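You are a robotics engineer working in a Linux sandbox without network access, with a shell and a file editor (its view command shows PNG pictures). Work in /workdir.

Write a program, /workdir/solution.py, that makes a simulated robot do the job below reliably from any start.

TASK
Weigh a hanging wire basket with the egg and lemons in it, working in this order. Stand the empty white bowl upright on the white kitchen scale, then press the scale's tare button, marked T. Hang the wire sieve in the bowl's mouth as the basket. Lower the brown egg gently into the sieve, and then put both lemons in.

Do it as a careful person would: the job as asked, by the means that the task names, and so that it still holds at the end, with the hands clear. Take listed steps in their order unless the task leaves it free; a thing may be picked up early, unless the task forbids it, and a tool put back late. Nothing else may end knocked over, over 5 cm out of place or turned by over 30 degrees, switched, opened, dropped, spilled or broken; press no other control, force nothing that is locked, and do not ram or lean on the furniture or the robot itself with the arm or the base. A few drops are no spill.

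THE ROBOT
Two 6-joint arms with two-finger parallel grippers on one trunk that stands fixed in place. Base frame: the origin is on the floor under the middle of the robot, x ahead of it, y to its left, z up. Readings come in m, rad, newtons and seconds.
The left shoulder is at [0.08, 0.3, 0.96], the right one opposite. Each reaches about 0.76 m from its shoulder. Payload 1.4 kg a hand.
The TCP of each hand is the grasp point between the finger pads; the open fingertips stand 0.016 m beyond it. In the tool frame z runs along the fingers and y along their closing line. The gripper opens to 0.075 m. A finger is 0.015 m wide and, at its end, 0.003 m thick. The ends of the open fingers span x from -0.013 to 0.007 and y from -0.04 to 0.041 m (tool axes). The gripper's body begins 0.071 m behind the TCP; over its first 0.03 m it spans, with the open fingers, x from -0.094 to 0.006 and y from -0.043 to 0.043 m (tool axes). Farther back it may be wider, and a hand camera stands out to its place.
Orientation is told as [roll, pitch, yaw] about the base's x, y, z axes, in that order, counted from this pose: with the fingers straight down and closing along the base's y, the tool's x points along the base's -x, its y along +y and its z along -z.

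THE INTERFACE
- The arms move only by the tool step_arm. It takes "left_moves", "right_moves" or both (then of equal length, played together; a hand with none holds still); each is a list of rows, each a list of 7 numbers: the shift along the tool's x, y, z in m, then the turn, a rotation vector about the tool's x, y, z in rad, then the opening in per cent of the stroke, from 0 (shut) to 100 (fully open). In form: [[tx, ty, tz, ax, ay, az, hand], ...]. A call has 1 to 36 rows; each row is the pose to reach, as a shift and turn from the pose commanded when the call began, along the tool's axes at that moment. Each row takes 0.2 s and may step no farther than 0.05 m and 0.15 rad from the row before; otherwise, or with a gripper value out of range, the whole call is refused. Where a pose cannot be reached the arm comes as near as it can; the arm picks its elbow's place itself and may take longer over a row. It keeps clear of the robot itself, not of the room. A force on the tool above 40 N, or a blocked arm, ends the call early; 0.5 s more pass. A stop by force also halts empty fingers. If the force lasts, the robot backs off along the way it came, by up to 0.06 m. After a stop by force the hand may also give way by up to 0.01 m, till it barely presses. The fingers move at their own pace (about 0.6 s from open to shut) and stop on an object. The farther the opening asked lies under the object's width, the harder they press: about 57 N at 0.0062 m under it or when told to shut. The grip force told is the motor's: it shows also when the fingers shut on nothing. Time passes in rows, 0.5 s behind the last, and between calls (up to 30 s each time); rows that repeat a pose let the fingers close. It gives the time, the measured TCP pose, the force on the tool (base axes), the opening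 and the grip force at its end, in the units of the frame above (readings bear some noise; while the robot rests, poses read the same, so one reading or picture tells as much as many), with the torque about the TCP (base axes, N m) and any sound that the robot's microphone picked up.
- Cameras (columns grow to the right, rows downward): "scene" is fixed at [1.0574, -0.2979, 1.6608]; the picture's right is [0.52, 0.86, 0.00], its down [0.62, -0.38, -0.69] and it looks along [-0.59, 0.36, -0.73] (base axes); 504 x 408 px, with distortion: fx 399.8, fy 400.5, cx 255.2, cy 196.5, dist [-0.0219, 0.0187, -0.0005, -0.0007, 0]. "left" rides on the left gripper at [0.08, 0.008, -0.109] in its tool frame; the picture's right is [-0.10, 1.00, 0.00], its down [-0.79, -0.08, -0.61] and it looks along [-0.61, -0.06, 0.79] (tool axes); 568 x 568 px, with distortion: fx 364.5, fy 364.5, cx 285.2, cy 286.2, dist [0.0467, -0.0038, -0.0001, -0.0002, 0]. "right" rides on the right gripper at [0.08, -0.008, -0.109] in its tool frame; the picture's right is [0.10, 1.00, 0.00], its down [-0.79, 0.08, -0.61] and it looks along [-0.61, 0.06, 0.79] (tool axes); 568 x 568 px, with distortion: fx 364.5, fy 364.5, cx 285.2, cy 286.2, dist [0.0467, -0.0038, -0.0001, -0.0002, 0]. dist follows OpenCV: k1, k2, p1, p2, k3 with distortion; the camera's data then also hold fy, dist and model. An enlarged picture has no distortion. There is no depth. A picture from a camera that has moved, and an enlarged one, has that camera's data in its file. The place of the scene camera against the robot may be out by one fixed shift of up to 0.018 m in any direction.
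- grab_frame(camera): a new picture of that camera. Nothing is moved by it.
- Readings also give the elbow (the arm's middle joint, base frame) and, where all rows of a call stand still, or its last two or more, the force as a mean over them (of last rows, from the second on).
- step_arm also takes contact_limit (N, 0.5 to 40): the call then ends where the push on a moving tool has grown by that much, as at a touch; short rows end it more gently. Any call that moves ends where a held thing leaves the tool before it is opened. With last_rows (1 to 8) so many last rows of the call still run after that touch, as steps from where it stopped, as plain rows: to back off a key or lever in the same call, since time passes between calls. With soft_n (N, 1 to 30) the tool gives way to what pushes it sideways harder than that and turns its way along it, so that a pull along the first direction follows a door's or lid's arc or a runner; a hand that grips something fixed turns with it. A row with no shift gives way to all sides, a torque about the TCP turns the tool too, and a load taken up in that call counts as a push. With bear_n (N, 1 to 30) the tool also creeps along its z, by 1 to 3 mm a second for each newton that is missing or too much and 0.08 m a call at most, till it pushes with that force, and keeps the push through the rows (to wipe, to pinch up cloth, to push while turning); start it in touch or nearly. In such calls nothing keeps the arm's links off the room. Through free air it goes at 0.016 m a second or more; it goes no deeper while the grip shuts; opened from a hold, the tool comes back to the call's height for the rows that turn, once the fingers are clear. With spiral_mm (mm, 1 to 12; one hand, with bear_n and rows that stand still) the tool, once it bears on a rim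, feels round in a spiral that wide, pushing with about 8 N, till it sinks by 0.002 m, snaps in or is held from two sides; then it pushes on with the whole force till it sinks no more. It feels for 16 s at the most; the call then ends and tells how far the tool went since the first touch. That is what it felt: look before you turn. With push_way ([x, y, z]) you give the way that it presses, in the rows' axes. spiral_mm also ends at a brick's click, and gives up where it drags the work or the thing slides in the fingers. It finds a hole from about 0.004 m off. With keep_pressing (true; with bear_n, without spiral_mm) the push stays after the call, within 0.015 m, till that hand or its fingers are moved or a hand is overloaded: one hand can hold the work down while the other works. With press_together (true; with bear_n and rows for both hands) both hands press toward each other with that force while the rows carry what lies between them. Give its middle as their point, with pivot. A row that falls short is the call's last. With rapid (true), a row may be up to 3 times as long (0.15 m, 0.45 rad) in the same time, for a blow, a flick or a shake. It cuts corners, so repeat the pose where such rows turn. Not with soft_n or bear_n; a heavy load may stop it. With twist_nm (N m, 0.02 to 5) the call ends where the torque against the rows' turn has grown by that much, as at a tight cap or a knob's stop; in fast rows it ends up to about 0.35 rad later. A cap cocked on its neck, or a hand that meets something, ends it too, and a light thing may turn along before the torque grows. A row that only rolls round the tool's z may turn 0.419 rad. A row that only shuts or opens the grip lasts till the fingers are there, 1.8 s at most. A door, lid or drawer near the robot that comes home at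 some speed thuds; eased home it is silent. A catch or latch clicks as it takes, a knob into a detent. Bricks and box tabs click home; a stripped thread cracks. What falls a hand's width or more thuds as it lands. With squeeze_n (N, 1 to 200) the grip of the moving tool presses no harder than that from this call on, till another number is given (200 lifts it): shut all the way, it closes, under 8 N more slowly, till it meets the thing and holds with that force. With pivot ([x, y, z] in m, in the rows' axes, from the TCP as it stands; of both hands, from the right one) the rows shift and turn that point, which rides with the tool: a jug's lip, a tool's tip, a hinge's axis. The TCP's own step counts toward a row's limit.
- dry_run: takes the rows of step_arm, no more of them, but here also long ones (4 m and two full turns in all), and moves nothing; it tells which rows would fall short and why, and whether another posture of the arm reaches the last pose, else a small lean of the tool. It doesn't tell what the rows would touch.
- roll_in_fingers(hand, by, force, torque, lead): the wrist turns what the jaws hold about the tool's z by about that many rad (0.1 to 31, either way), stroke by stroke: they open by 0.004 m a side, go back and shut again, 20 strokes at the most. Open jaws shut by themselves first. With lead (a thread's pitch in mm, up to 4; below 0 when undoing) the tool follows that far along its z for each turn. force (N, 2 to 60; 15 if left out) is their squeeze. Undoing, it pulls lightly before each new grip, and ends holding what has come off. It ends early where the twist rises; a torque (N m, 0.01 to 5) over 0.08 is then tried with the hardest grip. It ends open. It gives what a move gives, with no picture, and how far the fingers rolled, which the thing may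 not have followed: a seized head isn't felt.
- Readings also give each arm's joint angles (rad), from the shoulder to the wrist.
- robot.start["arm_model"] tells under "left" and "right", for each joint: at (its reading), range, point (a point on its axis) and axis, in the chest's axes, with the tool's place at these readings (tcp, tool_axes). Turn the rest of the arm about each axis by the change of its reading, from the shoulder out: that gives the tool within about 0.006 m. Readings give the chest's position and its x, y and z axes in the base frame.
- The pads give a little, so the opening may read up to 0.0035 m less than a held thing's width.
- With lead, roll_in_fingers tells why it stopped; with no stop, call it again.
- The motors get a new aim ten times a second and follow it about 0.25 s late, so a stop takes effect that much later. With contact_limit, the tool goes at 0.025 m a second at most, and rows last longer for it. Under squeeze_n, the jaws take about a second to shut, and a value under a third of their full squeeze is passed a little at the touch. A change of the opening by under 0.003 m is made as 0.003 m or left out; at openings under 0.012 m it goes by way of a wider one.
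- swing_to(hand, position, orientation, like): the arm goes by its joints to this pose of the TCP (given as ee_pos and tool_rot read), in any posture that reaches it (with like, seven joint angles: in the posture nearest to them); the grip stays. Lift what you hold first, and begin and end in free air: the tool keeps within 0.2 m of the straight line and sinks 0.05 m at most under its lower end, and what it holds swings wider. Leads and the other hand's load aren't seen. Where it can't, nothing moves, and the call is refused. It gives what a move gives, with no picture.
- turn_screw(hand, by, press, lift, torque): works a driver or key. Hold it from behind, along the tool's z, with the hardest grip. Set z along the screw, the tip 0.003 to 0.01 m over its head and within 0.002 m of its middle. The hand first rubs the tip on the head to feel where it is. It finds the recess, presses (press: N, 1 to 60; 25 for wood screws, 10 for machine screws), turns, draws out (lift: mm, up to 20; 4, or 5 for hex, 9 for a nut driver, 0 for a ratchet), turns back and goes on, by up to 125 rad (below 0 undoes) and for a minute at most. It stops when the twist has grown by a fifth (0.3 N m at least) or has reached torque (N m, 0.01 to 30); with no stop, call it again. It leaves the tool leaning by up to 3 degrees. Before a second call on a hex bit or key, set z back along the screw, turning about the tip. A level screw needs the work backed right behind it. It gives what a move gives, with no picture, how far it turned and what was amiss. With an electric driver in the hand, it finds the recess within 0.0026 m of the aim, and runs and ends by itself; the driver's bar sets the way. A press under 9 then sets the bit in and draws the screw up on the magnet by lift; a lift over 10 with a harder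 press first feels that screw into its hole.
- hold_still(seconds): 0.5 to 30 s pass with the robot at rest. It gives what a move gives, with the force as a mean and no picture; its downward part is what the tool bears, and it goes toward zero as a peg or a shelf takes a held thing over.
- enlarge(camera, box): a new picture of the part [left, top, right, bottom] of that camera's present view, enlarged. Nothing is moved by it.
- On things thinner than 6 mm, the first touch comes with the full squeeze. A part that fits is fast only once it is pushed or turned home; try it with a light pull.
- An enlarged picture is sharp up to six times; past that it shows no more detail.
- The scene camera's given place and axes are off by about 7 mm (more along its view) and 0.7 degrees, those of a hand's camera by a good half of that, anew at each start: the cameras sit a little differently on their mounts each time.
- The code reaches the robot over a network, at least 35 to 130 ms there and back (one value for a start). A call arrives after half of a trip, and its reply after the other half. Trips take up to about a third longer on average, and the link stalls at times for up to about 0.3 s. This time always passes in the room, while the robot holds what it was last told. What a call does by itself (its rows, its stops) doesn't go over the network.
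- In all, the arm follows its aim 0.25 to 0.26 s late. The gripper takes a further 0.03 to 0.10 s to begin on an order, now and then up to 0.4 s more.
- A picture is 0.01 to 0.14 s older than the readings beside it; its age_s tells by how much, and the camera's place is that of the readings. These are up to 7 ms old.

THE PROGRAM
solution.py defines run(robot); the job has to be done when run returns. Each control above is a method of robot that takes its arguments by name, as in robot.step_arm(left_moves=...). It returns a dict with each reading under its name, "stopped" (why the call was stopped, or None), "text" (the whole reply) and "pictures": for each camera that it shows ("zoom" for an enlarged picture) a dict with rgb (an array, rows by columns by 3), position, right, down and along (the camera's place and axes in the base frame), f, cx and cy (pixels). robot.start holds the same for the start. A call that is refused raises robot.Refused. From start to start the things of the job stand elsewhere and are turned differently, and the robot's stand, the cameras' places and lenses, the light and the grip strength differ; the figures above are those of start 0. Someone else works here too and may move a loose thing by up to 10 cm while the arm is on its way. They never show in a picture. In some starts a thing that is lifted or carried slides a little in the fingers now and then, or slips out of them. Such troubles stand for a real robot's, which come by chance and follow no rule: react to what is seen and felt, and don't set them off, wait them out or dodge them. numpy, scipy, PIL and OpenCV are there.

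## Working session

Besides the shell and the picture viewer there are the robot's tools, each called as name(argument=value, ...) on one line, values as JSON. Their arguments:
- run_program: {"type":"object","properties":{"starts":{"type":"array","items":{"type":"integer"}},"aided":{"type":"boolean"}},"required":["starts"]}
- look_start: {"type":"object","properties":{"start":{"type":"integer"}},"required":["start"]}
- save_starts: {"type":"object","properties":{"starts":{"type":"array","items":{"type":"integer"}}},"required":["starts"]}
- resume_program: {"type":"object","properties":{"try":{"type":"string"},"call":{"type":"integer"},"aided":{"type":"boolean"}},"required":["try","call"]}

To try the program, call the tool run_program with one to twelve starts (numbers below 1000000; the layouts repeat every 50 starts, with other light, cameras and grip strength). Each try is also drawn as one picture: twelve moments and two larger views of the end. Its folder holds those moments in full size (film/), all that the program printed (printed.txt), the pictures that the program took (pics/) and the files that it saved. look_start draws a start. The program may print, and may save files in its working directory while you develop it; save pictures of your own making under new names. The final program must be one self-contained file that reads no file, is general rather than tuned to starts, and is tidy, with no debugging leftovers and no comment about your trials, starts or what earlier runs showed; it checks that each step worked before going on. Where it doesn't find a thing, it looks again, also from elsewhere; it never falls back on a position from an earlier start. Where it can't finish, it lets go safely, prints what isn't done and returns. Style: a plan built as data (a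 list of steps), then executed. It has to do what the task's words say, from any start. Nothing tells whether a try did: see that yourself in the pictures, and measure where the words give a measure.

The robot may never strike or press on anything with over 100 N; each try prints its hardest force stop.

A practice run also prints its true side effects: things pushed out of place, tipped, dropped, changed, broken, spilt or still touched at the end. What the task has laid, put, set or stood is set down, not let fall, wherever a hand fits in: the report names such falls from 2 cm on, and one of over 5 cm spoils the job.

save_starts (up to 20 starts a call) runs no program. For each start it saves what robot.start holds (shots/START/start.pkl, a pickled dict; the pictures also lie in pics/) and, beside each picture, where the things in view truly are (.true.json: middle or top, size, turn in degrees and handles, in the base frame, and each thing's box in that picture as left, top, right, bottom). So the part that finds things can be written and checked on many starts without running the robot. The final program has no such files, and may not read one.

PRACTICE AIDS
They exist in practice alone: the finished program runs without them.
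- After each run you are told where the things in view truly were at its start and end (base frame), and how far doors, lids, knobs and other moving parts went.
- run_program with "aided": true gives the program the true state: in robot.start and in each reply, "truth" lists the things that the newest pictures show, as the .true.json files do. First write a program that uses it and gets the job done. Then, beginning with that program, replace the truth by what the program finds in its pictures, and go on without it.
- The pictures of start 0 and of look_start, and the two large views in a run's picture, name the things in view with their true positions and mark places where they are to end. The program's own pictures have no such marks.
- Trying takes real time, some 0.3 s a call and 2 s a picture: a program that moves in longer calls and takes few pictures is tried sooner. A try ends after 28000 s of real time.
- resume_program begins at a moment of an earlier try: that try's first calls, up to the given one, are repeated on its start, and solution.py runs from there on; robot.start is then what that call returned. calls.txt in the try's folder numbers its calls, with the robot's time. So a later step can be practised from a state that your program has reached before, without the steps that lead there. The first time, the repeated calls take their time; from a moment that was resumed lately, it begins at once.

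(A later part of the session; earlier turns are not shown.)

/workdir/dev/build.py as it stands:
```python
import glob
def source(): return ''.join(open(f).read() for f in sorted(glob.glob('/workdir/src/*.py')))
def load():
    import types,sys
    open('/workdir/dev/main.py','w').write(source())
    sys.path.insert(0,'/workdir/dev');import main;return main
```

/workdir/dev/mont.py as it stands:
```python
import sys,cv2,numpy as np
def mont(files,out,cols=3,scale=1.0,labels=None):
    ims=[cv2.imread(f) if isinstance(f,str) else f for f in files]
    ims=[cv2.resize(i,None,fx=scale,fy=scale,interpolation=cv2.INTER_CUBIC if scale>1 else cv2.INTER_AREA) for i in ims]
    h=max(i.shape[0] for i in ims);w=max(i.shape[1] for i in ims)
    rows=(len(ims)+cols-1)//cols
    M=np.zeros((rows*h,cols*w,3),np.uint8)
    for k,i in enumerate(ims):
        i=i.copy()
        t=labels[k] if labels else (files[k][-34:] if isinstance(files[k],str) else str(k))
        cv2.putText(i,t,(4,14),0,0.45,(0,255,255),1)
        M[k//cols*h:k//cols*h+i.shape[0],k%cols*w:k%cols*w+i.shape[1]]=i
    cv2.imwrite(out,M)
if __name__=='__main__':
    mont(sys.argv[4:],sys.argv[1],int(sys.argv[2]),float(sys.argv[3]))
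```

run_program(starts=[30,31,32,33,34,35,36,37,38,39], aided=false)

```text
start 30: the program ran to its end; ended at 443 s after 249 calls; force stops 0; side effects: none; picture: runs/030_start30/film.png
truly, at the start (base frame, m): cereal bowl middle [0.58, 0.16, 0.934], turned -180.0 degrees; kitchen scale pan top [0.578, -0.04, 0.918], turned -90.0 degrees; kitchen scale tare button middle [0.474, -0.095, 0.919], slid to -0.0 (shut 0.0, open 0.002); sieve middle [0.6, -0.24, 0.946], turned -180.0 degrees; egg middle [0.42, -0.19, 0.92], turned -22.0 degrees; lemon middle [0.435, 0.126, 0.928]; lemon middle [0.406, 0.222, 0.929]; top baking unit drawer middle [0.584, -0.388, 0.771], slid to 0.0 (shut 0.0, open 0.475); glass mixing bowl middle [0.5, -0.56, 0.959], turned -90.0 degrees; kitchen scale middle [0.56, -0.04, 0.909], turned -90.0 degrees; second baking unit drawer middle [0.584, -0.388, 0.629], slid to 0.0 (shut 0.0, open 0.475); biscuit dough middle [0.7, 0.3, 0.912]; left baking cupboard door middle [0.386, 0.572, 0.506], turned to 0.0 degrees (shut 0.0, open 108.0)
truly, at the end (base frame, m): cereal bowl middle [0.576, -0.046, 0.952], turned 180.0 degrees; kitchen scale pan top [0.578, -0.04, 0.918], turned -90.0 degrees; kitchen scale tare button middle [0.474, -0.095, 0.919], slid to -0.0 (shut 0.0, open 0.002); sieve middle [0.51, -0.053, 1.01], turned -175.0 degrees; egg middle [0.605, -0.03, 0.983], turned -46.0 degrees; lemon middle [0.582, -0.076, 0.989]; lemon middle [0.551, -0.019, 0.996]; glass mixing bowl middle [0.5, -0.56, 0.959], turned -90.0 degrees; top baking unit drawer middle [0.584, -0.388, 0.771], slid to 0.0 (shut 0.0, open 0.475)
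truly, parts that move: kitchen scale tare button slides from 0 (shut) to 2 (open) mm: -0 at the start, -0 to 0.9 on the way, -0 at the end; top baking unit drawer slides from 0 (shut) to 475 (open) mm: 0 at the start, 0 to 0 on the way, 0 at the end; second baking unit drawer slides from 0 (shut) to 475 (open) mm: 0 at the start, 0 to 0 on the way, 0 at the end; left baking cupboard door turns from 0 (shut) to 108 (open) degrees: 0 at the start, 0 to 0 on the way, 0 at the end; right baking cupboard door turns from 0 (shut) to 108 (open) degrees: 0 at the start, 0 to 0 on the way, 0 at the end
bring the empty hands above the things
find the things
calibrate the left arm
calibrate the right arm
stand the bowl on the scale
press the tare button
hang the sieve in the bowl
lower the egg into the sieve
put the first lemon in
put the second lemon in
draw back and look the result over
all done

start 31: the program ran to its end; ended at 463 s after 247 calls; force stops 0; side effects: none; picture: runs/030_start31/film.png
truly, at the start (base frame, m): cereal bowl middle [0.58, 0.21, 0.934], turned -180.0 degrees; kitchen scale pan top [0.578, 0.01, 0.918], turned -90.0 degrees; kitchen scale tare button middle [0.474, -0.045, 0.919], slid to -0.0 (shut 0.0, open 0.002); sieve middle [0.6, -0.19, 0.946], turned -180.0 degrees; egg middle [0.42, -0.14, 0.92], turned -22.0 degrees; lemon middle [0.425, 0.177, 0.928]; lemon middle [0.434, 0.306, 0.929]; glass mixing bowl middle [0.5, -0.51, 0.959], turned -90.0 degrees; top baking unit drawer middle [0.584, -0.338, 0.771], slid to 0.0 (shut 0.0, open 0.475); second baking unit drawer middle [0.584, -0.338, 0.629], slid to 0.0 (shut 0.0, open 0.475); kitchen scale middle [0.56, 0.01, 0.909], turned -90.0 degrees; right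 baking cupboard door middle [0.386, 0.184, 0.506], turned to 0.0 degrees (shut 0.0, open 108.0); whisk middle [0.689, -0.502, 0.922], turned 62.0 degrees
truly, at the end (base frame, m): cereal bowl middle [0.575, 0.009, 0.952], turned 167.0 degrees; kitchen scale tare button middle [0.474, -0.045, 0.919], slid to -0.0 (shut 0.0, open 0.002); sieve middle [0.51, 0.004, 1.011], turned -176.0 degrees; egg middle [0.607, 0.024, 0.983], turned -38.0 degrees; lemon middle [0.578, -0.021, 0.99]; lemon middle [0.565, 0.046, 0.998]; glass mixing bowl middle [0.5, -0.51, 0.959], turned -90.0 degrees; top baking unit drawer middle [0.584, -0.338, 0.771], slid to 0.0 (shut 0.0, open 0.475); whisk middle [0.689, -0.502, 0.922], turned 62.0 degrees
truly, parts that move: kitchen scale tare button slides from 0 (shut) to 2 (open) mm: -0 at the start, -0 to 1.3 on the way, -0 at the end; top baking unit drawer slides from 0 (shut) to 475 (open) mm: 0 at the start, 0 to 0 on the way, 0 at the end; second baking unit drawer slides from 0 (shut) to 475 (open) mm: 0 at the start, 0 to 0 on the way, 0 at the end; right baking cupboard door turns from 0 (shut) to 108 (open) degrees: 0 at the start, 0 to 0 on the way, 0 at the end
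bring the empty hands above the things
find the things
calibrate the left arm
calibrate the right arm
stand the bowl on the scale
press the tare button
hang the sieve in the bowl
lower the egg into the sieve
put the first lemon in
put the second lemon in
draw back and look the result over
all done

start 32: the program ran to its end; ended at 445 s after 255 calls; force stops 0; side effects: none; picture: runs/030_start32/film.png
truly, at the start (base frame, m): cereal bowl middle [0.63, 0.11, 0.934], turned -180.0 degrees; kitchen scale pan top [0.628, -0.09, 0.918], turned -90.0 degrees; kitchen scale tare button middle [0.524, -0.145, 0.919], slid to -0.0 (shut 0.0, open 0.002); sieve middle [0.65, -0.29, 0.946], turned -180.0 degrees; egg middle [0.47, -0.24, 0.92], turned -22.0 degrees; lemon middle [0.46, 0.062, 0.928]; lemon middle [0.44, 0.223, 0.929]; kitchen scale middle [0.61, -0.09, 0.909], turned -90.0 degrees; top baking unit drawer middle [0.634, -0.438, 0.771], slid to 0.0 (shut 0.0, open 0.475); glass mixing bowl middle [0.55, -0.61, 0.959], turned -90.0 degrees; second baking unit drawer middle [0.634, -0.438, 0.629], slid to 0.0 (shut 0.0, open 0.475); biscuit dough middle [0.75, 0.25, 0.912]
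truly, at the end (base frame, m): cereal bowl middle [0.616, -0.093, 0.952], turned -167.0 degrees; kitchen scale tare button middle [0.524, -0.145, 0.919], slid to -0.0 (shut 0.0, open 0.002); sieve middle [0.552, -0.084, 1.009], turned 171.0 degrees; egg middle [0.637, -0.065, 0.982], turned -56.0 degrees; lemon middle [0.59, -0.069, 0.994]; lemon middle [0.641, -0.115, 0.994]; glass mixing bowl middle [0.55, -0.61, 0.959], turned -90.0 degrees
truly, parts that move: kitchen scale tare button slides from 0 (shut) to 2 (open) mm: -0 at the start, -0 to 1.6 on the way, -0 at the end; top baking unit drawer slides from 0 (shut) to 475 (open) mm: 0 at the start, 0 to 0 on the way, 0 at the end; second baking unit drawer slides from 0 (shut) to 475 (open) mm: 0 at the start, 0 to 0 on the way, 0 at the end; right baking cupboard door turns from 0 (shut) to 108 (open) degrees: 0 at the start, 0 to 0 on the way, 0 at the end
bring the empty hands above the things
find the things
calibrate the left arm
calibrate the right arm
stand the bowl on the scale
press the tare button
hang the sieve in the bowl
lower the egg into the sieve
put the first lemon in
put the second lemon in
draw back and look the result over
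all done

start 33: the program ran to its end; ended at 447 s after 245 calls; force stops 0; side effects: none; picture: runs/030_start33/film.png
truly, at the start (base frame, m): cereal bowl middle [0.63, 0.11, 0.934], turned -180.0 degrees; kitchen scale pan top [0.628, -0.09, 0.918], turned -90.0 degrees; kitchen scale tare button middle [0.524, -0.145, 0.919], slid to -0.0 (shut 0.0, open 0.002); sieve middle [0.65, -0.29, 0.946], turned -180.0 degrees; egg middle [0.47, -0.24, 0.92], turned -22.0 degrees; lemon middle [0.47, 0.076, 0.928]; lemon middle [0.457, 0.209, 0.929]; kitchen scale middle [0.61, -0.09, 0.909], turned -90.0 degrees; top baking unit drawer middle [0.634, -0.438, 0.771], slid to 0.0 (shut 0.0, open 0.475); glass mixing bowl middle [0.55, -0.61, 0.959], turned -90.0 degrees; second baking unit drawer middle [0.634, -0.438, 0.629], slid to 0.0 (shut 0.0, open 0.475); biscuit dough middle [0.75, 0.25, 0.912]
truly, at the end (base frame, m): cereal bowl middle [0.616, -0.089, 0.952], turned -168.0 degrees; kitchen scale tare button middle [0.524, -0.145, 0.919], slid to -0.0 (shut 0.0, open 0.002); sieve middle [0.551, -0.093, 1.01], turned -177.0 degrees; egg middle [0.644, -0.066, 0.983], turned -70.0 degrees; lemon middle [0.635, -0.114, 0.99]; lemon middle [0.597, -0.059, 0.996]; glass mixing bowl middle [0.55, -0.61, 0.959], turned -90.0 degrees
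truly, parts that move: kitchen scale tare button slides from 0 (shut) to 2 (open) mm: -0 at the start, -0 to 2 on the way, -0 at the end; top baking unit drawer slides from 0 (shut) to 475 (open) mm: 0 at the start, 0 to 0 on the way, 0 at the end; second baking unit drawer slides from 0 (shut) to 475 (open) mm: 0 at the start, 0 to 0 on the way, 0 at the end; right baking cupboard door turns from 0 (shut) to 108 (open) degrees: 0 at the start, 0 to 0 on the way, 0 at the end
bring the empty hands above the things
find the things
calibrate the left arm
calibrate the right arm
stand the bowl on the scale
press the tare button
hang the sieve in the bowl
lower the egg into the sieve
put the first lemon in
put the second lemon in
draw back and look the result over
all done

start 34: the program ran to its end; ended at 446 s after 253 calls; force stops 0; side effects: none; picture: runs/030_start34/film.png
truly, at the start (base frame, m): cereal bowl middle [0.58, 0.16, 0.934], turned -180.0 degrees; kitchen scale pan top [0.578, -0.04, 0.918], turned -90.0 degrees; kitchen scale tare button middle [0.474, -0.095, 0.919], slid to -0.0 (shut 0.0, open 0.002); sieve middle [0.6, -0.24, 0.946], turned -180.0 degrees; egg middle [0.42, -0.19, 0.92], turned -22.0 degrees; lemon middle [0.402, 0.117, 0.928]; lemon middle [0.523, 0.325, 0.929]; top baking unit drawer middle [0.584, -0.388, 0.771], slid to 0.0 (shut 0.0, open 0.475); glass mixing bowl middle [0.5, -0.56, 0.959], turned -90.0 degrees; kitchen scale middle [0.56, -0.04, 0.909], turned -90.0 degrees; second baking unit drawer middle [0.584, -0.388, 0.629], slid to 0.0 (shut 0.0, open 0.475); biscuit dough middle [0.7, 0.3, 0.912]; right baking cupboard door middle [0.386, 0.134, 0.506], turned to 0.0 degrees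 (shut 0.0, open 108.0)
truly, at the end (base frame, m): cereal bowl middle [0.57, -0.043, 0.952], turned 178.0 degrees; kitchen scale tare button middle [0.474, -0.095, 0.919], slid to -0.0 (shut 0.0, open 0.002); sieve middle [0.505, -0.051, 1.009], turned -174.0 degrees; egg middle [0.593, -0.022, 0.983], turned -40.0 degrees; lemon middle [0.544, -0.026, 0.99]; lemon middle [0.588, -0.07, 0.996]; glass mixing bowl middle [0.5, -0.56, 0.959], turned -90.0 degrees; top baking unit drawer middle [0.584, -0.388, 0.771], slid to 0.0 (shut 0.0, open 0.475)
truly, parts that move: kitchen scale tare button slides from 0 (shut) to 2 (open) mm: -0 at the start, -0 to 2 on the way, -0 at the end; top baking unit drawer slides from 0 (shut) to 475 (open) mm: 0 at the start, 0 to 0 on the way, 0 at the end; second baking unit drawer slides from 0 (shut) to 475 (open) mm: 0 at the start, 0 to 0 on the way, 0 at the end; right baking cupboard door turns from 0 (shut) to 108 (open) degrees: 0 at the start, 0 to 0 on the way, 0 at the end
bring the empty hands above the things
find the things
calibrate the left arm
calibrate the right arm
stand the bowl on the scale
press the tare button
hang the sieve in the bowl
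lower the egg into the sieve
put the first lemon in
put the second lemon in
draw back and look the result over
all done

start 35: the program ran to its end; ended at 439 s after 247 calls; force stops 0; side effects: none; picture: runs/030_start35/film.png
truly, at the start (base frame, m): cereal bowl middle [0.58, 0.16, 0.934], turned -180.0 degrees; kitchen scale pan top [0.578, -0.04, 0.918], turned -90.0 degrees; kitchen scale tare button middle [0.474, -0.095, 0.919], slid to -0.0 (shut 0.0, open 0.002); sieve middle [0.6, -0.24, 0.946], turned -180.0 degrees; egg middle [0.42, -0.19, 0.92], turned -22.0 degrees; lemon middle [0.396, 0.126, 0.928]; lemon middle [0.424, 0.279, 0.929]; top baking unit drawer middle [0.584, -0.388, 0.771], slid to 0.0 (shut 0.0, open 0.475); glass mixing bowl middle [0.5, -0.56, 0.959], turned -90.0 degrees; kitchen scale middle [0.56, -0.04, 0.909], turned -90.0 degrees; second baking unit drawer middle [0.584, -0.388, 0.629], slid to 0.0 (shut 0.0, open 0.475); biscuit dough middle [0.7, 0.3, 0.912]; left baking cupboard door middle [0.386, 0.572, 0.506], turned to 0.0 degrees (shut 0.0, open 108.0)
truly, at the end (base frame, m): cereal bowl middle [0.576, -0.04, 0.952], turned 178.0 degrees; kitchen scale pan top [0.578, -0.04, 0.918], turned -90.0 degrees; kitchen scale tare button middle [0.474, -0.095, 0.919], slid to -0.0 (shut 0.0, open 0.002); sieve middle [0.511, -0.045, 1.008], turned -177.0 degrees; egg middle [0.604, -0.022, 0.982], turned -109.0 degrees; lemon middle [0.586, -0.069, 0.991]; lemon middle [0.562, -0.016, 1.005]; glass mixing bowl middle [0.5, -0.56, 0.959], turned -90.0 degrees; top baking unit drawer middle [0.584, -0.388, 0.771], slid to 0.0 (shut 0.0, open 0.475)
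truly, parts that move: kitchen scale tare button slides from 0 (shut) to 2 (open) mm: -0 at the start, -0 to 1 on the way, -0 at the end; top baking unit drawer slides from 0 (shut) to 475 (open) mm: 0 at the start, 0 to 0 on the way, 0 at the end; second baking unit drawer slides from 0 (shut) to 475 (open) mm: 0 at the start, 0 to 0 on the way, 0 at the end; left baking cupboard door turns from 0 (shut) to 108 (open) degrees: 0 at the start, 0 to 0 on the way, 0 at the end; right baking cupboard door turns from 0 (shut) to 108 (open) degrees: 0 at the start, 0 to 0 on the way, 0 at the end
bring the empty hands above the things
find the things
calibrate the left arm
calibrate the right arm
stand the bowl on the scale
press the tare button
hang the sieve in the bowl
lower the egg into the sieve
put the first lemon in
put the second lemon in
draw back and look the result over
all done

start 36: the program ran to its end; ended at 458 s after 242 calls; force stops 0; side effects: none; picture: runs/030_start36/film.png
truly, at the start (base frame, m): cereal bowl middle [0.63, 0.21, 0.934], turned -180.0 degrees; kitchen scale pan top [0.628, 0.01, 0.918], turned -90.0 degrees; kitchen scale tare button middle [0.524, -0.045, 0.919], slid to -0.0 (shut 0.0, open 0.002); sieve middle [0.65, -0.19, 0.946], turned -180.0 degrees; egg middle [0.47, -0.14, 0.92], turned -22.0 degrees; lemon middle [0.444, 0.127, 0.928]; lemon middle [0.489, 0.288, 0.929]; glass mixing bowl middle [0.55, -0.51, 0.959], turned -90.0 degrees; top baking unit drawer middle [0.634, -0.338, 0.771], slid to 0.0 (shut 0.0, open 0.475); right baking cupboard door middle [0.436, 0.184, 0.506], turned to 0.0 degrees (shut 0.0, open 108.0); second baking unit drawer middle [0.634, -0.338, 0.629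], slid to 0.0 (shut 0.0, open 0.475); kitchen scale middle [0.61, 0.01, 0.909], turned -90.0 degrees; biscuit dough middle [0.75, 0.35, 0.912]
truly, at the end (base frame, m): cereal bowl middle [0.615, 0.011, 0.952], turned 150.0 degrees; kitchen scale tare button middle [0.524, -0.045, 0.919], slid to -0.0 (shut 0.0, open 0.002); sieve middle [0.55, 0.003, 1.008], turned -173.0 degrees; egg middle [0.642, 0.022, 0.982], turned -10.0 degrees; lemon middle [0.601, 0.038, 1.007]; lemon middle [0.61, -0.02, 0.991]; glass mixing bowl middle [0.55, -0.51, 0.959], turned -90.0 degrees
truly, parts that move: kitchen scale tare button slides from 0 (shut) to 2 (open) mm: -0 at the start, -0 to 2 on the way, -0 at the end; top baking unit drawer slides from 0 (shut) to 475 (open) mm: 0 at the start, 0 to 0 on the way, 0 at the end; right baking cupboard door turns from 0 (shut) to 108 (open) degrees: 0 at the start, 0 to 0 on the way, 0 at the end; second baking unit drawer slides from 0 (shut) to 475 (open) mm: 0 at the start, 0 to 0 on the way, 0 at the end
bring the empty hands above the things
find the things
calibrate the left arm
calibrate the right arm
stand the bowl on the scale
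press the tare button
hang the sieve in the bowl
lower the egg into the sieve
put the first lemon in
put the second lemon in
draw back and look the result over
all done

start 37: the program ran to its end; ended at 448 s after 249 calls; force stops 0; side effects: none; picture: runs/030_start37/film.png
truly, at the start (base frame, m): cereal bowl middle [0.63, 0.11, 0.934], turned -180.0 degrees; kitchen scale pan top [0.628, -0.09, 0.918], turned -90.0 degrees; kitchen scale tare button middle [0.524, -0.145, 0.919], slid to -0.0 (shut 0.0, open 0.002); sieve middle [0.65, -0.29, 0.946], turned -180.0 degrees; egg middle [0.47, -0.24, 0.92], turned -22.0 degrees; lemon middle [0.438, 0.018, 0.928]; lemon middle [0.499, 0.172, 0.929]; kitchen scale middle [0.61, -0.09, 0.909], turned -90.0 degrees; top baking unit drawer middle [0.634, -0.438, 0.771], slid to 0.0 (shut 0.0, open 0.475); glass mixing bowl middle [0.55, -0.61, 0.959], turned -90.0 degrees; second baking unit drawer middle [0.634, -0.438, 0.629], slid to 0.0 (shut 0.0, open 0.475); biscuit dough middle [0.75, 0.25, 0.912]
truly, at the end (base frame, m): cereal bowl middle [0.616, -0.093, 0.952], turned -169.0 degrees; kitchen scale pan top [0.628, -0.09, 0.918], turned -90.0 degrees; kitchen scale tare button middle [0.524, -0.145, 0.919], slid to -0.0 (shut 0.0, open 0.002); sieve middle [0.551, -0.096, 1.009], turned -178.0 degrees; egg middle [0.642, -0.065, 0.984], turned -62.0 degrees; lemon middle [0.591, -0.073, 0.991]; lemon middle [0.641, -0.115, 0.991]; glass mixing bowl middle [0.55, -0.61, 0.959], turned -90.0 degrees
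truly, parts that move: kitchen scale tare button slides from 0 (shut) to 2 (open) mm: -0 at the start, -0 to 0.9 on the way, -0 at the end; top baking unit drawer slides from 0 (shut) to 475 (open) mm: 0 at the start, 0 to 0 on the way, 0 at the end; second baking unit drawer slides from 0 (shut) to 475 (open) mm: 0 at the start, 0 to 0 on the way, 0 at the end; right baking cupboard door turns from 0 (shut) to 108 (open) degrees: 0 at the start, 0 to 0 on the way, 0 at the end
bring the empty hands above the things
find the things
calibrate the left arm
calibrate the right arm
stand the bowl on the scale
press the tare button
hang the sieve in the bowl
lower the egg into the sieve
put the first lemon in
put the second lemon in
draw back and look the result over
all done

start 38: the program ran to its end; ended at 453 s after 247 calls; force stops 0; side effects: none; picture: runs/030_start38/film.png
truly, at the start (base frame, m): cereal bowl middle [0.63, 0.11, 0.934], turned -180.0 degrees; kitchen scale pan top [0.628, -0.09, 0.918], turned -90.0 degrees; kitchen scale tare button middle [0.524, -0.145, 0.919], slid to -0.0 (shut 0.0, open 0.002); sieve middle [0.65, -0.29, 0.946], turned -180.0 degrees; egg middle [0.47, -0.24, 0.92], turned -22.0 degrees; lemon middle [0.434, 0.051, 0.928]; lemon middle [0.485, 0.172, 0.929]; kitchen scale middle [0.61, -0.09, 0.909], turned -90.0 degrees; top baking unit drawer middle [0.634, -0.438, 0.771], slid to 0.0 (shut 0.0, open 0.475); glass mixing bowl middle [0.55, -0.61, 0.959], turned -90.0 degrees; second baking unit drawer middle [0.634, -0.438, 0.629], slid to 0.0 (shut 0.0, open 0.475); biscuit dough middle [0.75, 0.25, 0.912]
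truly, at the end (base frame, m): cereal bowl middle [0.618, -0.093, 0.952], turned -168.0 degrees; kitchen scale tare button middle [0.524, -0.145, 0.919], slid to -0.0 (shut 0.0, open 0.002); sieve middle [0.553, -0.097, 1.009], turned -177.0 degrees; egg middle [0.646, -0.077, 0.982], turned -43.0 degrees; lemon middle [0.597, -0.072, 0.99]; lemon middle [0.631, -0.123, 0.998]; glass mixing bowl middle [0.55, -0.61, 0.959], turned -90.0 degrees
truly, parts that move: kitchen scale tare button slides from 0 (shut) to 2 (open) mm: -0 at the start, -0 to 2 on the way, -0 at the end; top baking unit drawer slides from 0 (shut) to 475 (open) mm: 0 at the start, 0 to 0 on the way, 0 at the end; second baking unit drawer slides from 0 (shut) to 475 (open) mm: 0 at the start, 0 to 0 on the way, 0 at the end; right baking cupboard door turns from 0 (shut) to 108 (open) degrees: 0 at the start, 0 to 0 on the way, 0 at the end
bring the empty hands above the things
find the things
calibrate the left arm
calibrate the right arm
stand the bowl on the scale
press the tare button
hang the sieve in the bowl
lower the egg into the sieve
put the first lemon in
put the second lemon in
draw back and look the result over
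all done

start 39: the program ran to its end; ended at 530 s after 283 calls; force stops 0; side effects: none; picture: runs/030_start39/film.png
truly, at the start (base frame, m): cereal bowl middle [0.58, 0.16, 0.934], turned -180.0 degrees; kitchen scale pan top [0.578, -0.04, 0.918], turned -90.0 degrees; kitchen scale tare button middle [0.474, -0.095, 0.919], slid to -0.0 (shut 0.0, open 0.002); sieve middle [0.6, -0.24, 0.946], turned -180.0 degrees; egg middle [0.42, -0.19, 0.92], turned -22.0 degrees; lemon middle [0.423, 0.103, 0.928]; lemon middle [0.429, 0.296, 0.929]; top baking unit drawer middle [0.584, -0.388, 0.771], slid to 0.0 (shut 0.0, open 0.475); glass mixing bowl middle [0.5, -0.56, 0.959], turned -90.0 degrees; kitchen scale middle [0.56, -0.04, 0.909], turned -90.0 degrees; second baking unit drawer middle [0.584, -0.388, 0.629], slid to 0.0 (shut 0.0, open 0.475); biscuit dough middle [0.7, 0.3, 0.912]; right baking cupboard door middle [0.386, 0.134, 0.506], turned to 0.0 degrees (shut 0.0, open 108.0)
truly, at the end (base frame, m): cereal bowl middle [0.576, -0.046, 0.952], turned -169.0 degrees; kitchen scale tare button middle [0.474, -0.095, 0.919], slid to -0.0 (shut 0.0, open 0.002); sieve middle [0.51, -0.05, 1.008], turned -177.0 degrees; egg middle [0.606, -0.031, 0.983], turned -59.0 degrees; lemon middle [0.551, -0.028, 0.99]; lemon middle [0.592, -0.076, 0.994]; glass mixing bowl middle [0.5, -0.56, 0.959], turned -90.0 degrees; top baking unit drawer middle [0.584, -0.388, 0.771], slid to 0.0 (shut 0.0, open 0.475)
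truly, parts that move: kitchen scale tare button slides from 0 (shut) to 2 (open) mm: -0 at the start, -0 to 1.8 on the way, -0 at the end; top baking unit drawer slides from 0 (shut) to 475 (open) mm: 0 at the start, 0 to 0 on the way, 0 at the end; second baking unit drawer slides from 0 (shut) to 475 (open) mm: 0 at the start, 0 to 0 on the way, 0 at the end; right baking cupboard door turns from 0 (shut) to 108 (open) degrees: 0 at the start, 0 to 0 on the way, 0 at the end
bring the empty hands above the things
find the things
calibrate the left arm
calibrate the right arm
stand the bowl on the scale
setback: the left arm stopped: stopped in row 9 (left hand): the held thing left the tool; the commanded pose is now the measured one
bring the empty hands above the things
find the things
stand the bowl on the scale
press the tare button
hang the sieve in the bowl
lower the egg into the sieve
put the first lemon in
put the second lemon in
draw back and look the result over
all done
```

```bash
cd /workdir/dev && cat ends.py && python3 ends.py 030 && ls ../runs/030_start39 ../runs/030_start39/film && cat ../runs/030_start39/printed.txt && sed -n 30,75p ../runs/030_start39/calls.txt
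```

```text
"ends.py RUN: the last hand or enlarged picture and the scale's display at the end of each try"
import glob,sys,cv2,numpy as np
ims=[]
for d in sorted(glob.glob(f'/workdir/runs/{sys.argv[1]}_start*'),key=lambda d:int(d.split('start')[1])):
    if sys.argv[2:] and d.split('start')[1] not in sys.argv[2:]: continue
    fs=sorted(glob.glob(d+'/pics/*.png'));hand=[f for f in fs if 'left' in f or 'right' in f][-1]
    im=cv2.resize(cv2.imread(hand),(360,360),interpolation=cv2.INTER_AREA)
    cv2.putText(im,d.split('start')[1],(4,24),0,.9,(0,0,255),2);ims.append(im)
while len(ims)%4: ims.append(np.zeros_like(ims[0]))
cv2.imwrite('/workdir/view/a.png',np.vstack([np.hstack(ims[i:i+4]) for i in range(0,len(ims),4)]))
../runs/030_start39:
calls.txt
film
film.png
pics
printed.txt
solution.py

../runs/030_start39/film:
00_0s.png
01_28s.png
02_48s.png
03_81s.png
04_124s.png
05_153s.png
06_217s.png
07_247s.png
08_333s.png
09_459s.png
10_497s.png
11_530s.png
bring the empty hands above the things
find the things
calibrate the left arm
calibrate the right arm
stand the bowl on the scale
setback: the left arm stopped: stopped in row 9 (left hand): the held thing left the tool; the commanded pose is now the measured one
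bring the empty hands above the things
find the things
stand the bowl on the scale
press the tare button
hang the sieve in the bowl
lower the egg into the sieve
put the first lemon in
put the second lemon in
draw back and look the result over
all done
30 56.7 s grab_frame
31 56.8 s enlarge
32 61.1 s step_arm
33 61.3 s grab_frame
34 61.4 s enlarge
35 61.7 s enlarge
36 68.2 s step_arm
37 72.9 s step_arm
38 73.1 s grab_frame
39 73.2 s enlarge
40 76.8 s step_arm
41 76.9 s grab_frame
42 77.1 s enlarge
43 81.1 s step_arm
44 81.3 s grab_frame
45 81.4 s enlarge
46 85.3 s step_arm
47 85.5 s grab_frame
48 92.1 s step_arm
49 96.6 s step_arm
50 96.7 s grab_frame
51 99.8 s step_arm
52 102.9 s step_arm
53 103.7 s step_arm
54 104.6 s step_arm
55 104.7 s grab_frame
56 104.9 s enlarge
57 106.2 s step_arm
58 107.5 s step_arm
59 108.3 s step_arm
60 109.2 s step_arm
61 110.0 s step_arm
62 110.2 s grab_frame
63 110.3 s enlarge
64 113.2 s step_arm
65 114.7 s step_arm
66 115.9 s step_arm
67 116.0 s grab_frame
68 116.2 s enlarge
69 123.8 s step_arm
70 125.4 s step_arm
71 127.0 s step_arm
72 127.9 s step_arm
73 129.9 s step_arm
74 134.3 s step_arm
75 134.4 s grab_frame
```

View /workdir/view/a.png

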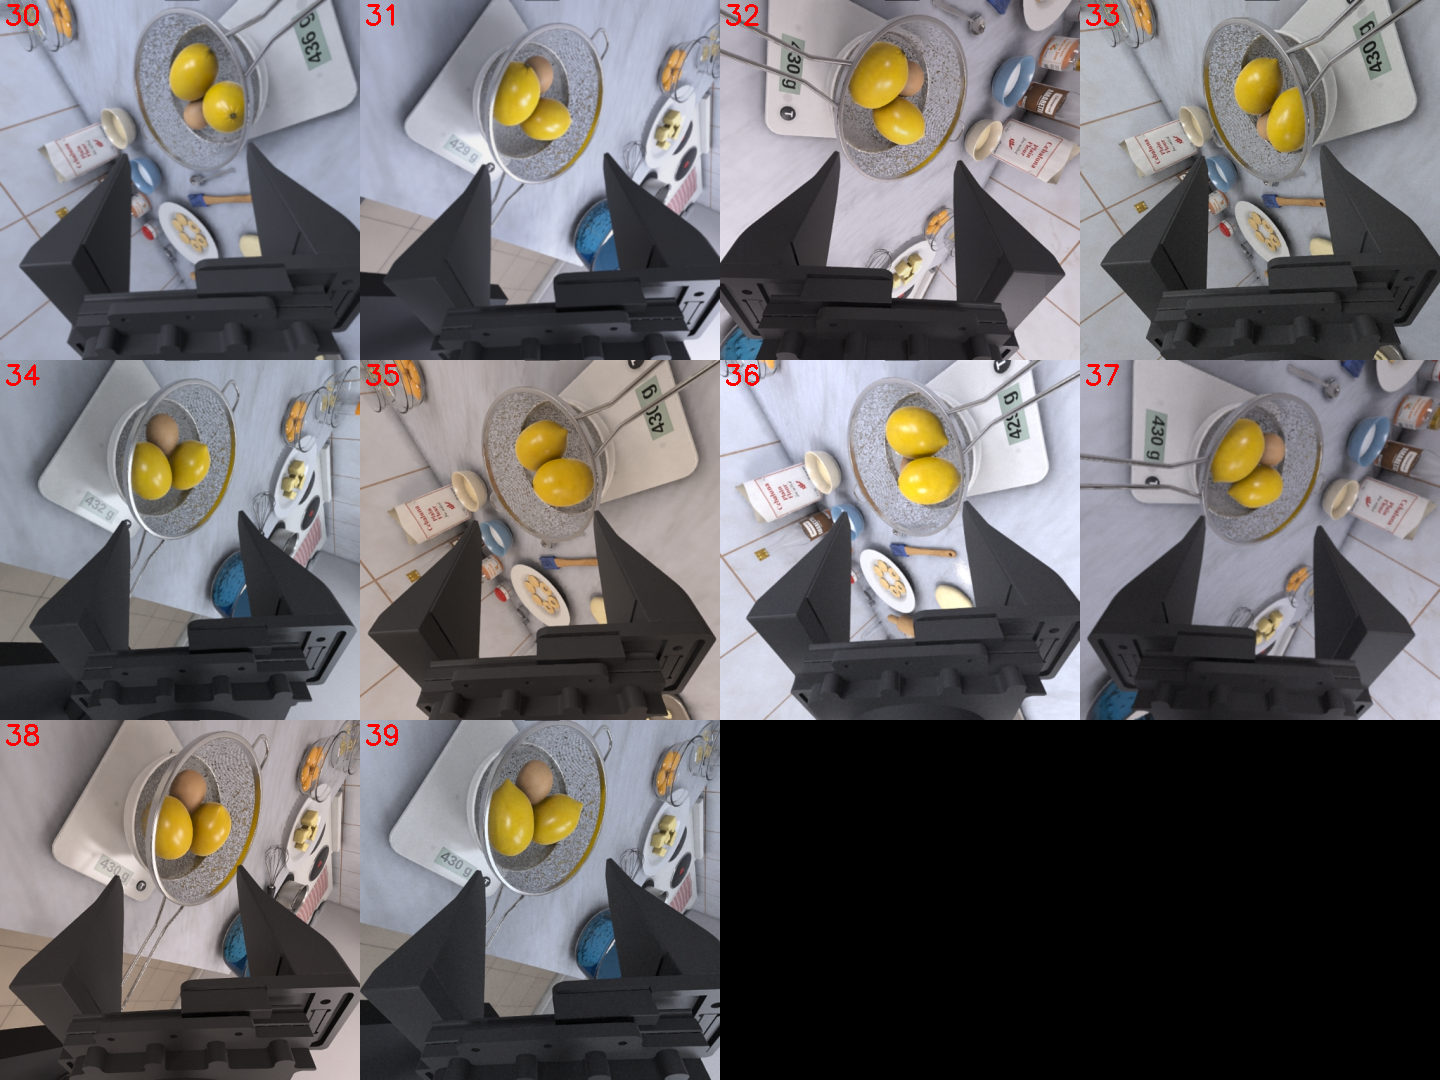

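View /workdir/runs/030_start39/film.png

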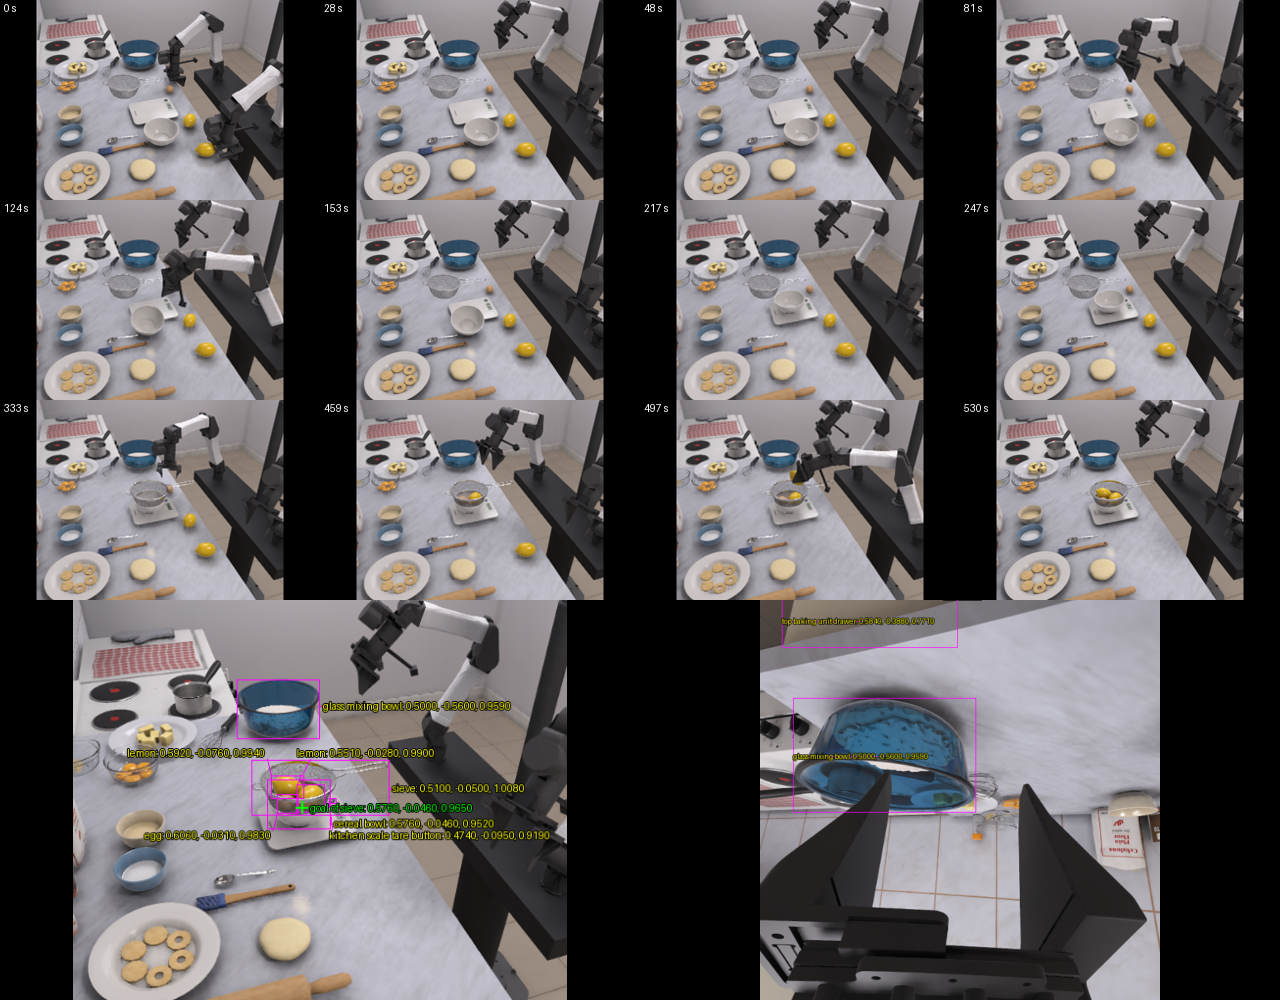

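```bash
cd /workdir && for s in 30 34; do ls runs/030_start$s/pics/*.png | grep -E "left|right" | xargs -n1 basename | tr '\n' ' '; echo; done; cat dev/shots.py
```

```text
000_left.png 000_right.png 028_left.png 032_left.png 035_left.png 040_right.png 044_right.png 047_right.png 056_left.png 064_left.png 072_left.png 078_left.png 082_left.png 086_left.png 099_left.png 108_right.png 111_right.png 115_right.png 127_right.png 137_right.png 143_right.png 148_right.png 153_right.png 157_right.png 161_right.png 170_right.png 178_right.png 180_right.png 183_right.png 187_right.png 191_right.png 196_right.png 205_right.png 212_right.png 215_right.png 221_right.png 225_right.png 229_right.png 234_right.png 243_right.png 249_left.png 253_left.png 257_left.png 261_left.png 263_left.png 270_left.png 280_left.png 
000_left.png 000_right.png 028_left.png 032_left.png 035_left.png 039_left.png 042_left.png 047_right.png 051_right.png 054_right.png 062_left.png 067_left.png 074_left.png 080_left.png 084_left.png 088_left.png 100_left.png 108_right.png 111_right.png 114_right.png 128_right.png 135_right.png 141_right.png 145_right.png 150_right.png 154_right.png 158_right.png 169_right.png 176_right.png 179_right.png 185_right.png 190_right.png 193_right.png 199_right.png 210_right.png 217_right.png 221_right.png 224_right.png 228_right.png 232_right.png 237_right.png 247_right.png 253_left.png 257_left.png 260_left.png 265_left.png 267_left.png 271_left.png 282_left.png 
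import build;M=build.load()
from main import *
import pickle,lib,glob,sys
from mont import mont
np.set_printoptions(suppress=True,linewidth=170,precision=1)
def load(run):
    p=sorted(glob.glob(f'/workdir/runs/{run}*/shots.pkl'))[-1];return pickle.load(open(p,'rb'))
def setup(sh):
    W=World.__new__(World);W.__dict__.update(pickle.loads(pickle.dumps(sh['world'])))
    E=Eyes.__new__(Eyes);E.world=W;E.whites=dict(sh['whites']);E.known_to_scene=set();E.robot=None
    E.overview=View('scene',dict(sh['picture'],f=1),np.ones(3))
    return W,E,E.view(sh['source'],sh['picture'])
def drawn(sh,mask=True):
    W,E,v=setup(sh);im=lib.bgr(v.picture['rgb'])
    if mask:
        cs,_=cv2.findContours(v.hidden,cv2.RETR_LIST,cv2.CHAIN_APPROX_NONE);cv2.drawContours(im,cs,-1,(255,128,0),1)
    seen={}
    for f in sh['fits']:seen[(f['name'],tuple((f['relative'][:3,3]*200).round()))]=f
    for f in seen.values():
        s=THINGS[f['name']];lib.draw(im,v.pixels(place(f['relative'],s.outline(inverse(f['relative'])[:3,3])[0][:,2])),(0,255,0) if f['match']>.6 else (0,0,255),1)
    return im,f"{sh['source'][0]}{sh['call']} "+' '.join(f"{f['name'][:3]} {f['shown']:.2f}/{f['match']:.2f}" for f in list(seen.values())[:3])
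if __name__=='__main__':
    S={s['call']:s for s in load(sys.argv[1])};cols=int(sys.argv[2]);sc=float(sys.argv[3])
    o=[drawn(S[int(c)]) for c in sys.argv[4:]]
    mont([a for a,b in o],'/workdir/view/a.png',cols,sc,[b for a,b in o])
```

```bash
cd /workdir && python3 - <<'E'
import cv2,numpy as np
rows=[]
for s,cs in ((30,'127_right 178_right 212_right 249_left 280_left'),(34,'128_right 176_right 217_right 253_left 282_left')):
    r=[]
    for c in cs.split():
        im=cv2.resize(cv2.imread(f'runs/030_start{s}/pics/{c}.png'),(380,380),interpolation=cv2.INTER_AREA)
        cv2.putText(im,f'{s} {c}',(4,370),0,.7,(0,0,255),2);r.append(im)
    rows.append(np.hstack(r))
cv2.imwrite('view/a.png',np.vstack(rows))
E
tail -14 runs/030_start30/calls.txt; ls runs/030_start30/pics/*.png | tail -8
```

```text
236 417.5 s step_arm
237 417.6 s grab_frame
238 419.0 s step_arm
239 419.8 s step_arm
240 420.5 s step_arm
241 423.8 s step_arm
242 426.2 s step_arm
243 427.0 s step_arm
244 428.4 s step_arm
245 437.7 s step_arm
246 437.8 s grab_frame
247 438.0 s enlarge
248 443.1 s step_arm
249 443.2 s grab_frame
runs/030_start30/pics/263_left.png
runs/030_start30/pics/264_zoom.png
runs/030_start30/pics/265_zoom.png
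runs/030_start30/pics/266_zoom.png
runs/030_start30/pics/270_left.png
runs/030_start30/pics/280_left.png
runs/030_start30/pics/281_zoom.png
runs/030_start30/pics/283_scene.png
```

View /workdir/view/a.png

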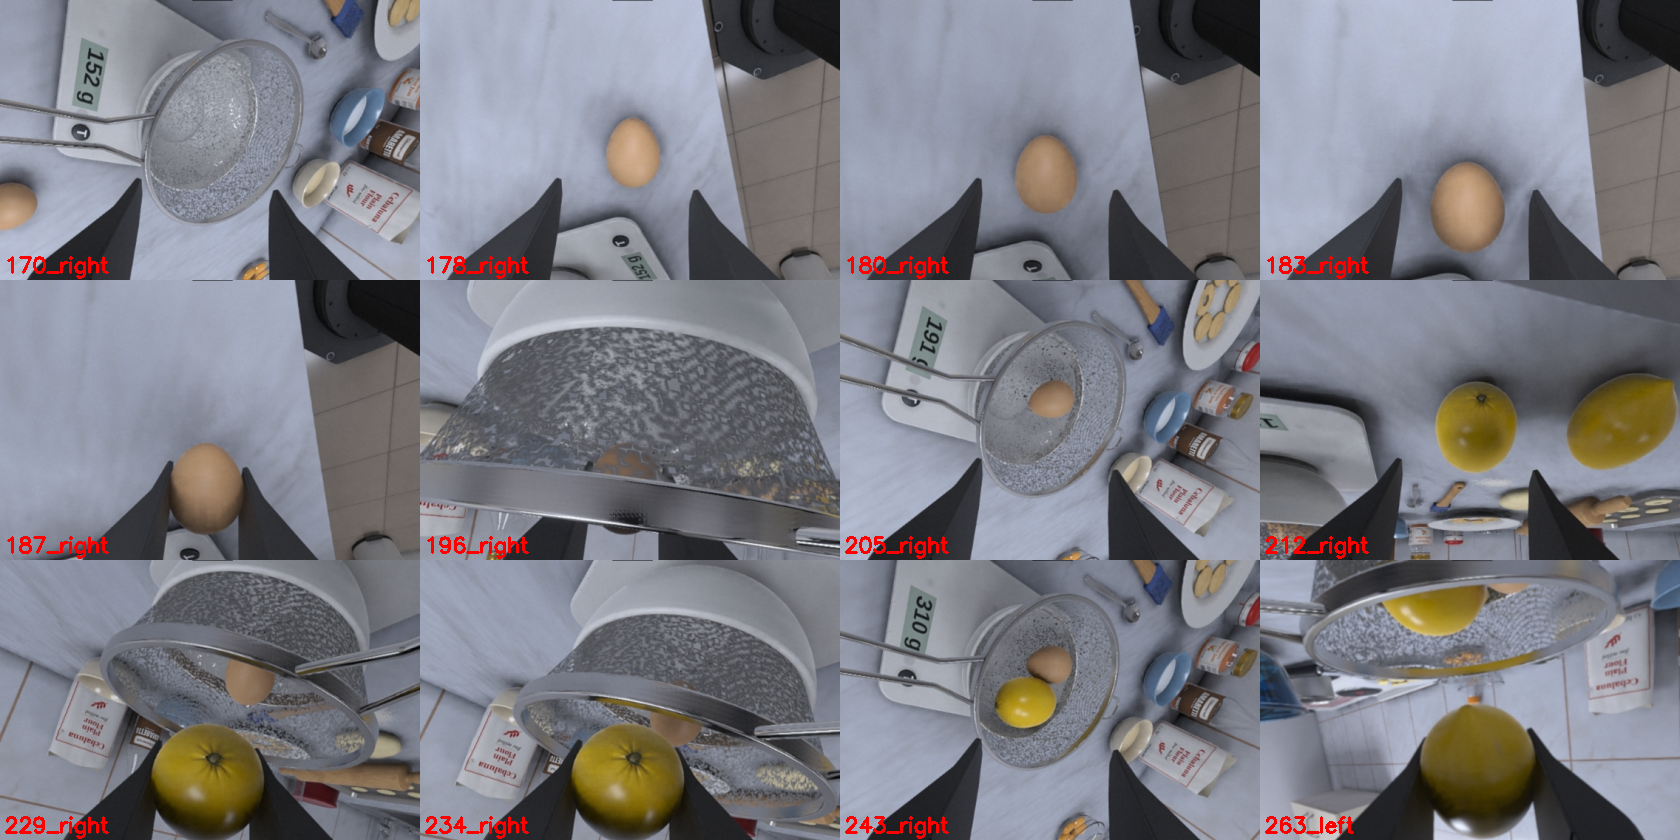

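```bash
cd /workdir && md5sum solution.py dev/final_v2.py && python3 - <<'E'
import cv2,numpy as np
ims=[]
for c in '170_right 178_right 180_right 183_right 187_right 196_right 205_right 212_right 229_right 234_right 243_right 263_left'.split():
    im=cv2.resize(cv2.imread(f'runs/030_start30/pics/{c}.png'),(420,420),interpolation=cv2.INTER_AREA)[:280]
    cv2.putText(im,c,(4,272),0,.7,(0,0,255),2);ims.append(im)
cv2.imwrite('view/a.png',np.vstack([np.hstack(ims[i:i+4]) for i in range(0,12,4)]))
E
```

```text
2b82bce4269fa615c2288c82f3c8bf15  solution.py
2b82bce4269fa615c2288c82f3c8bf15  dev/final_v2.py
```

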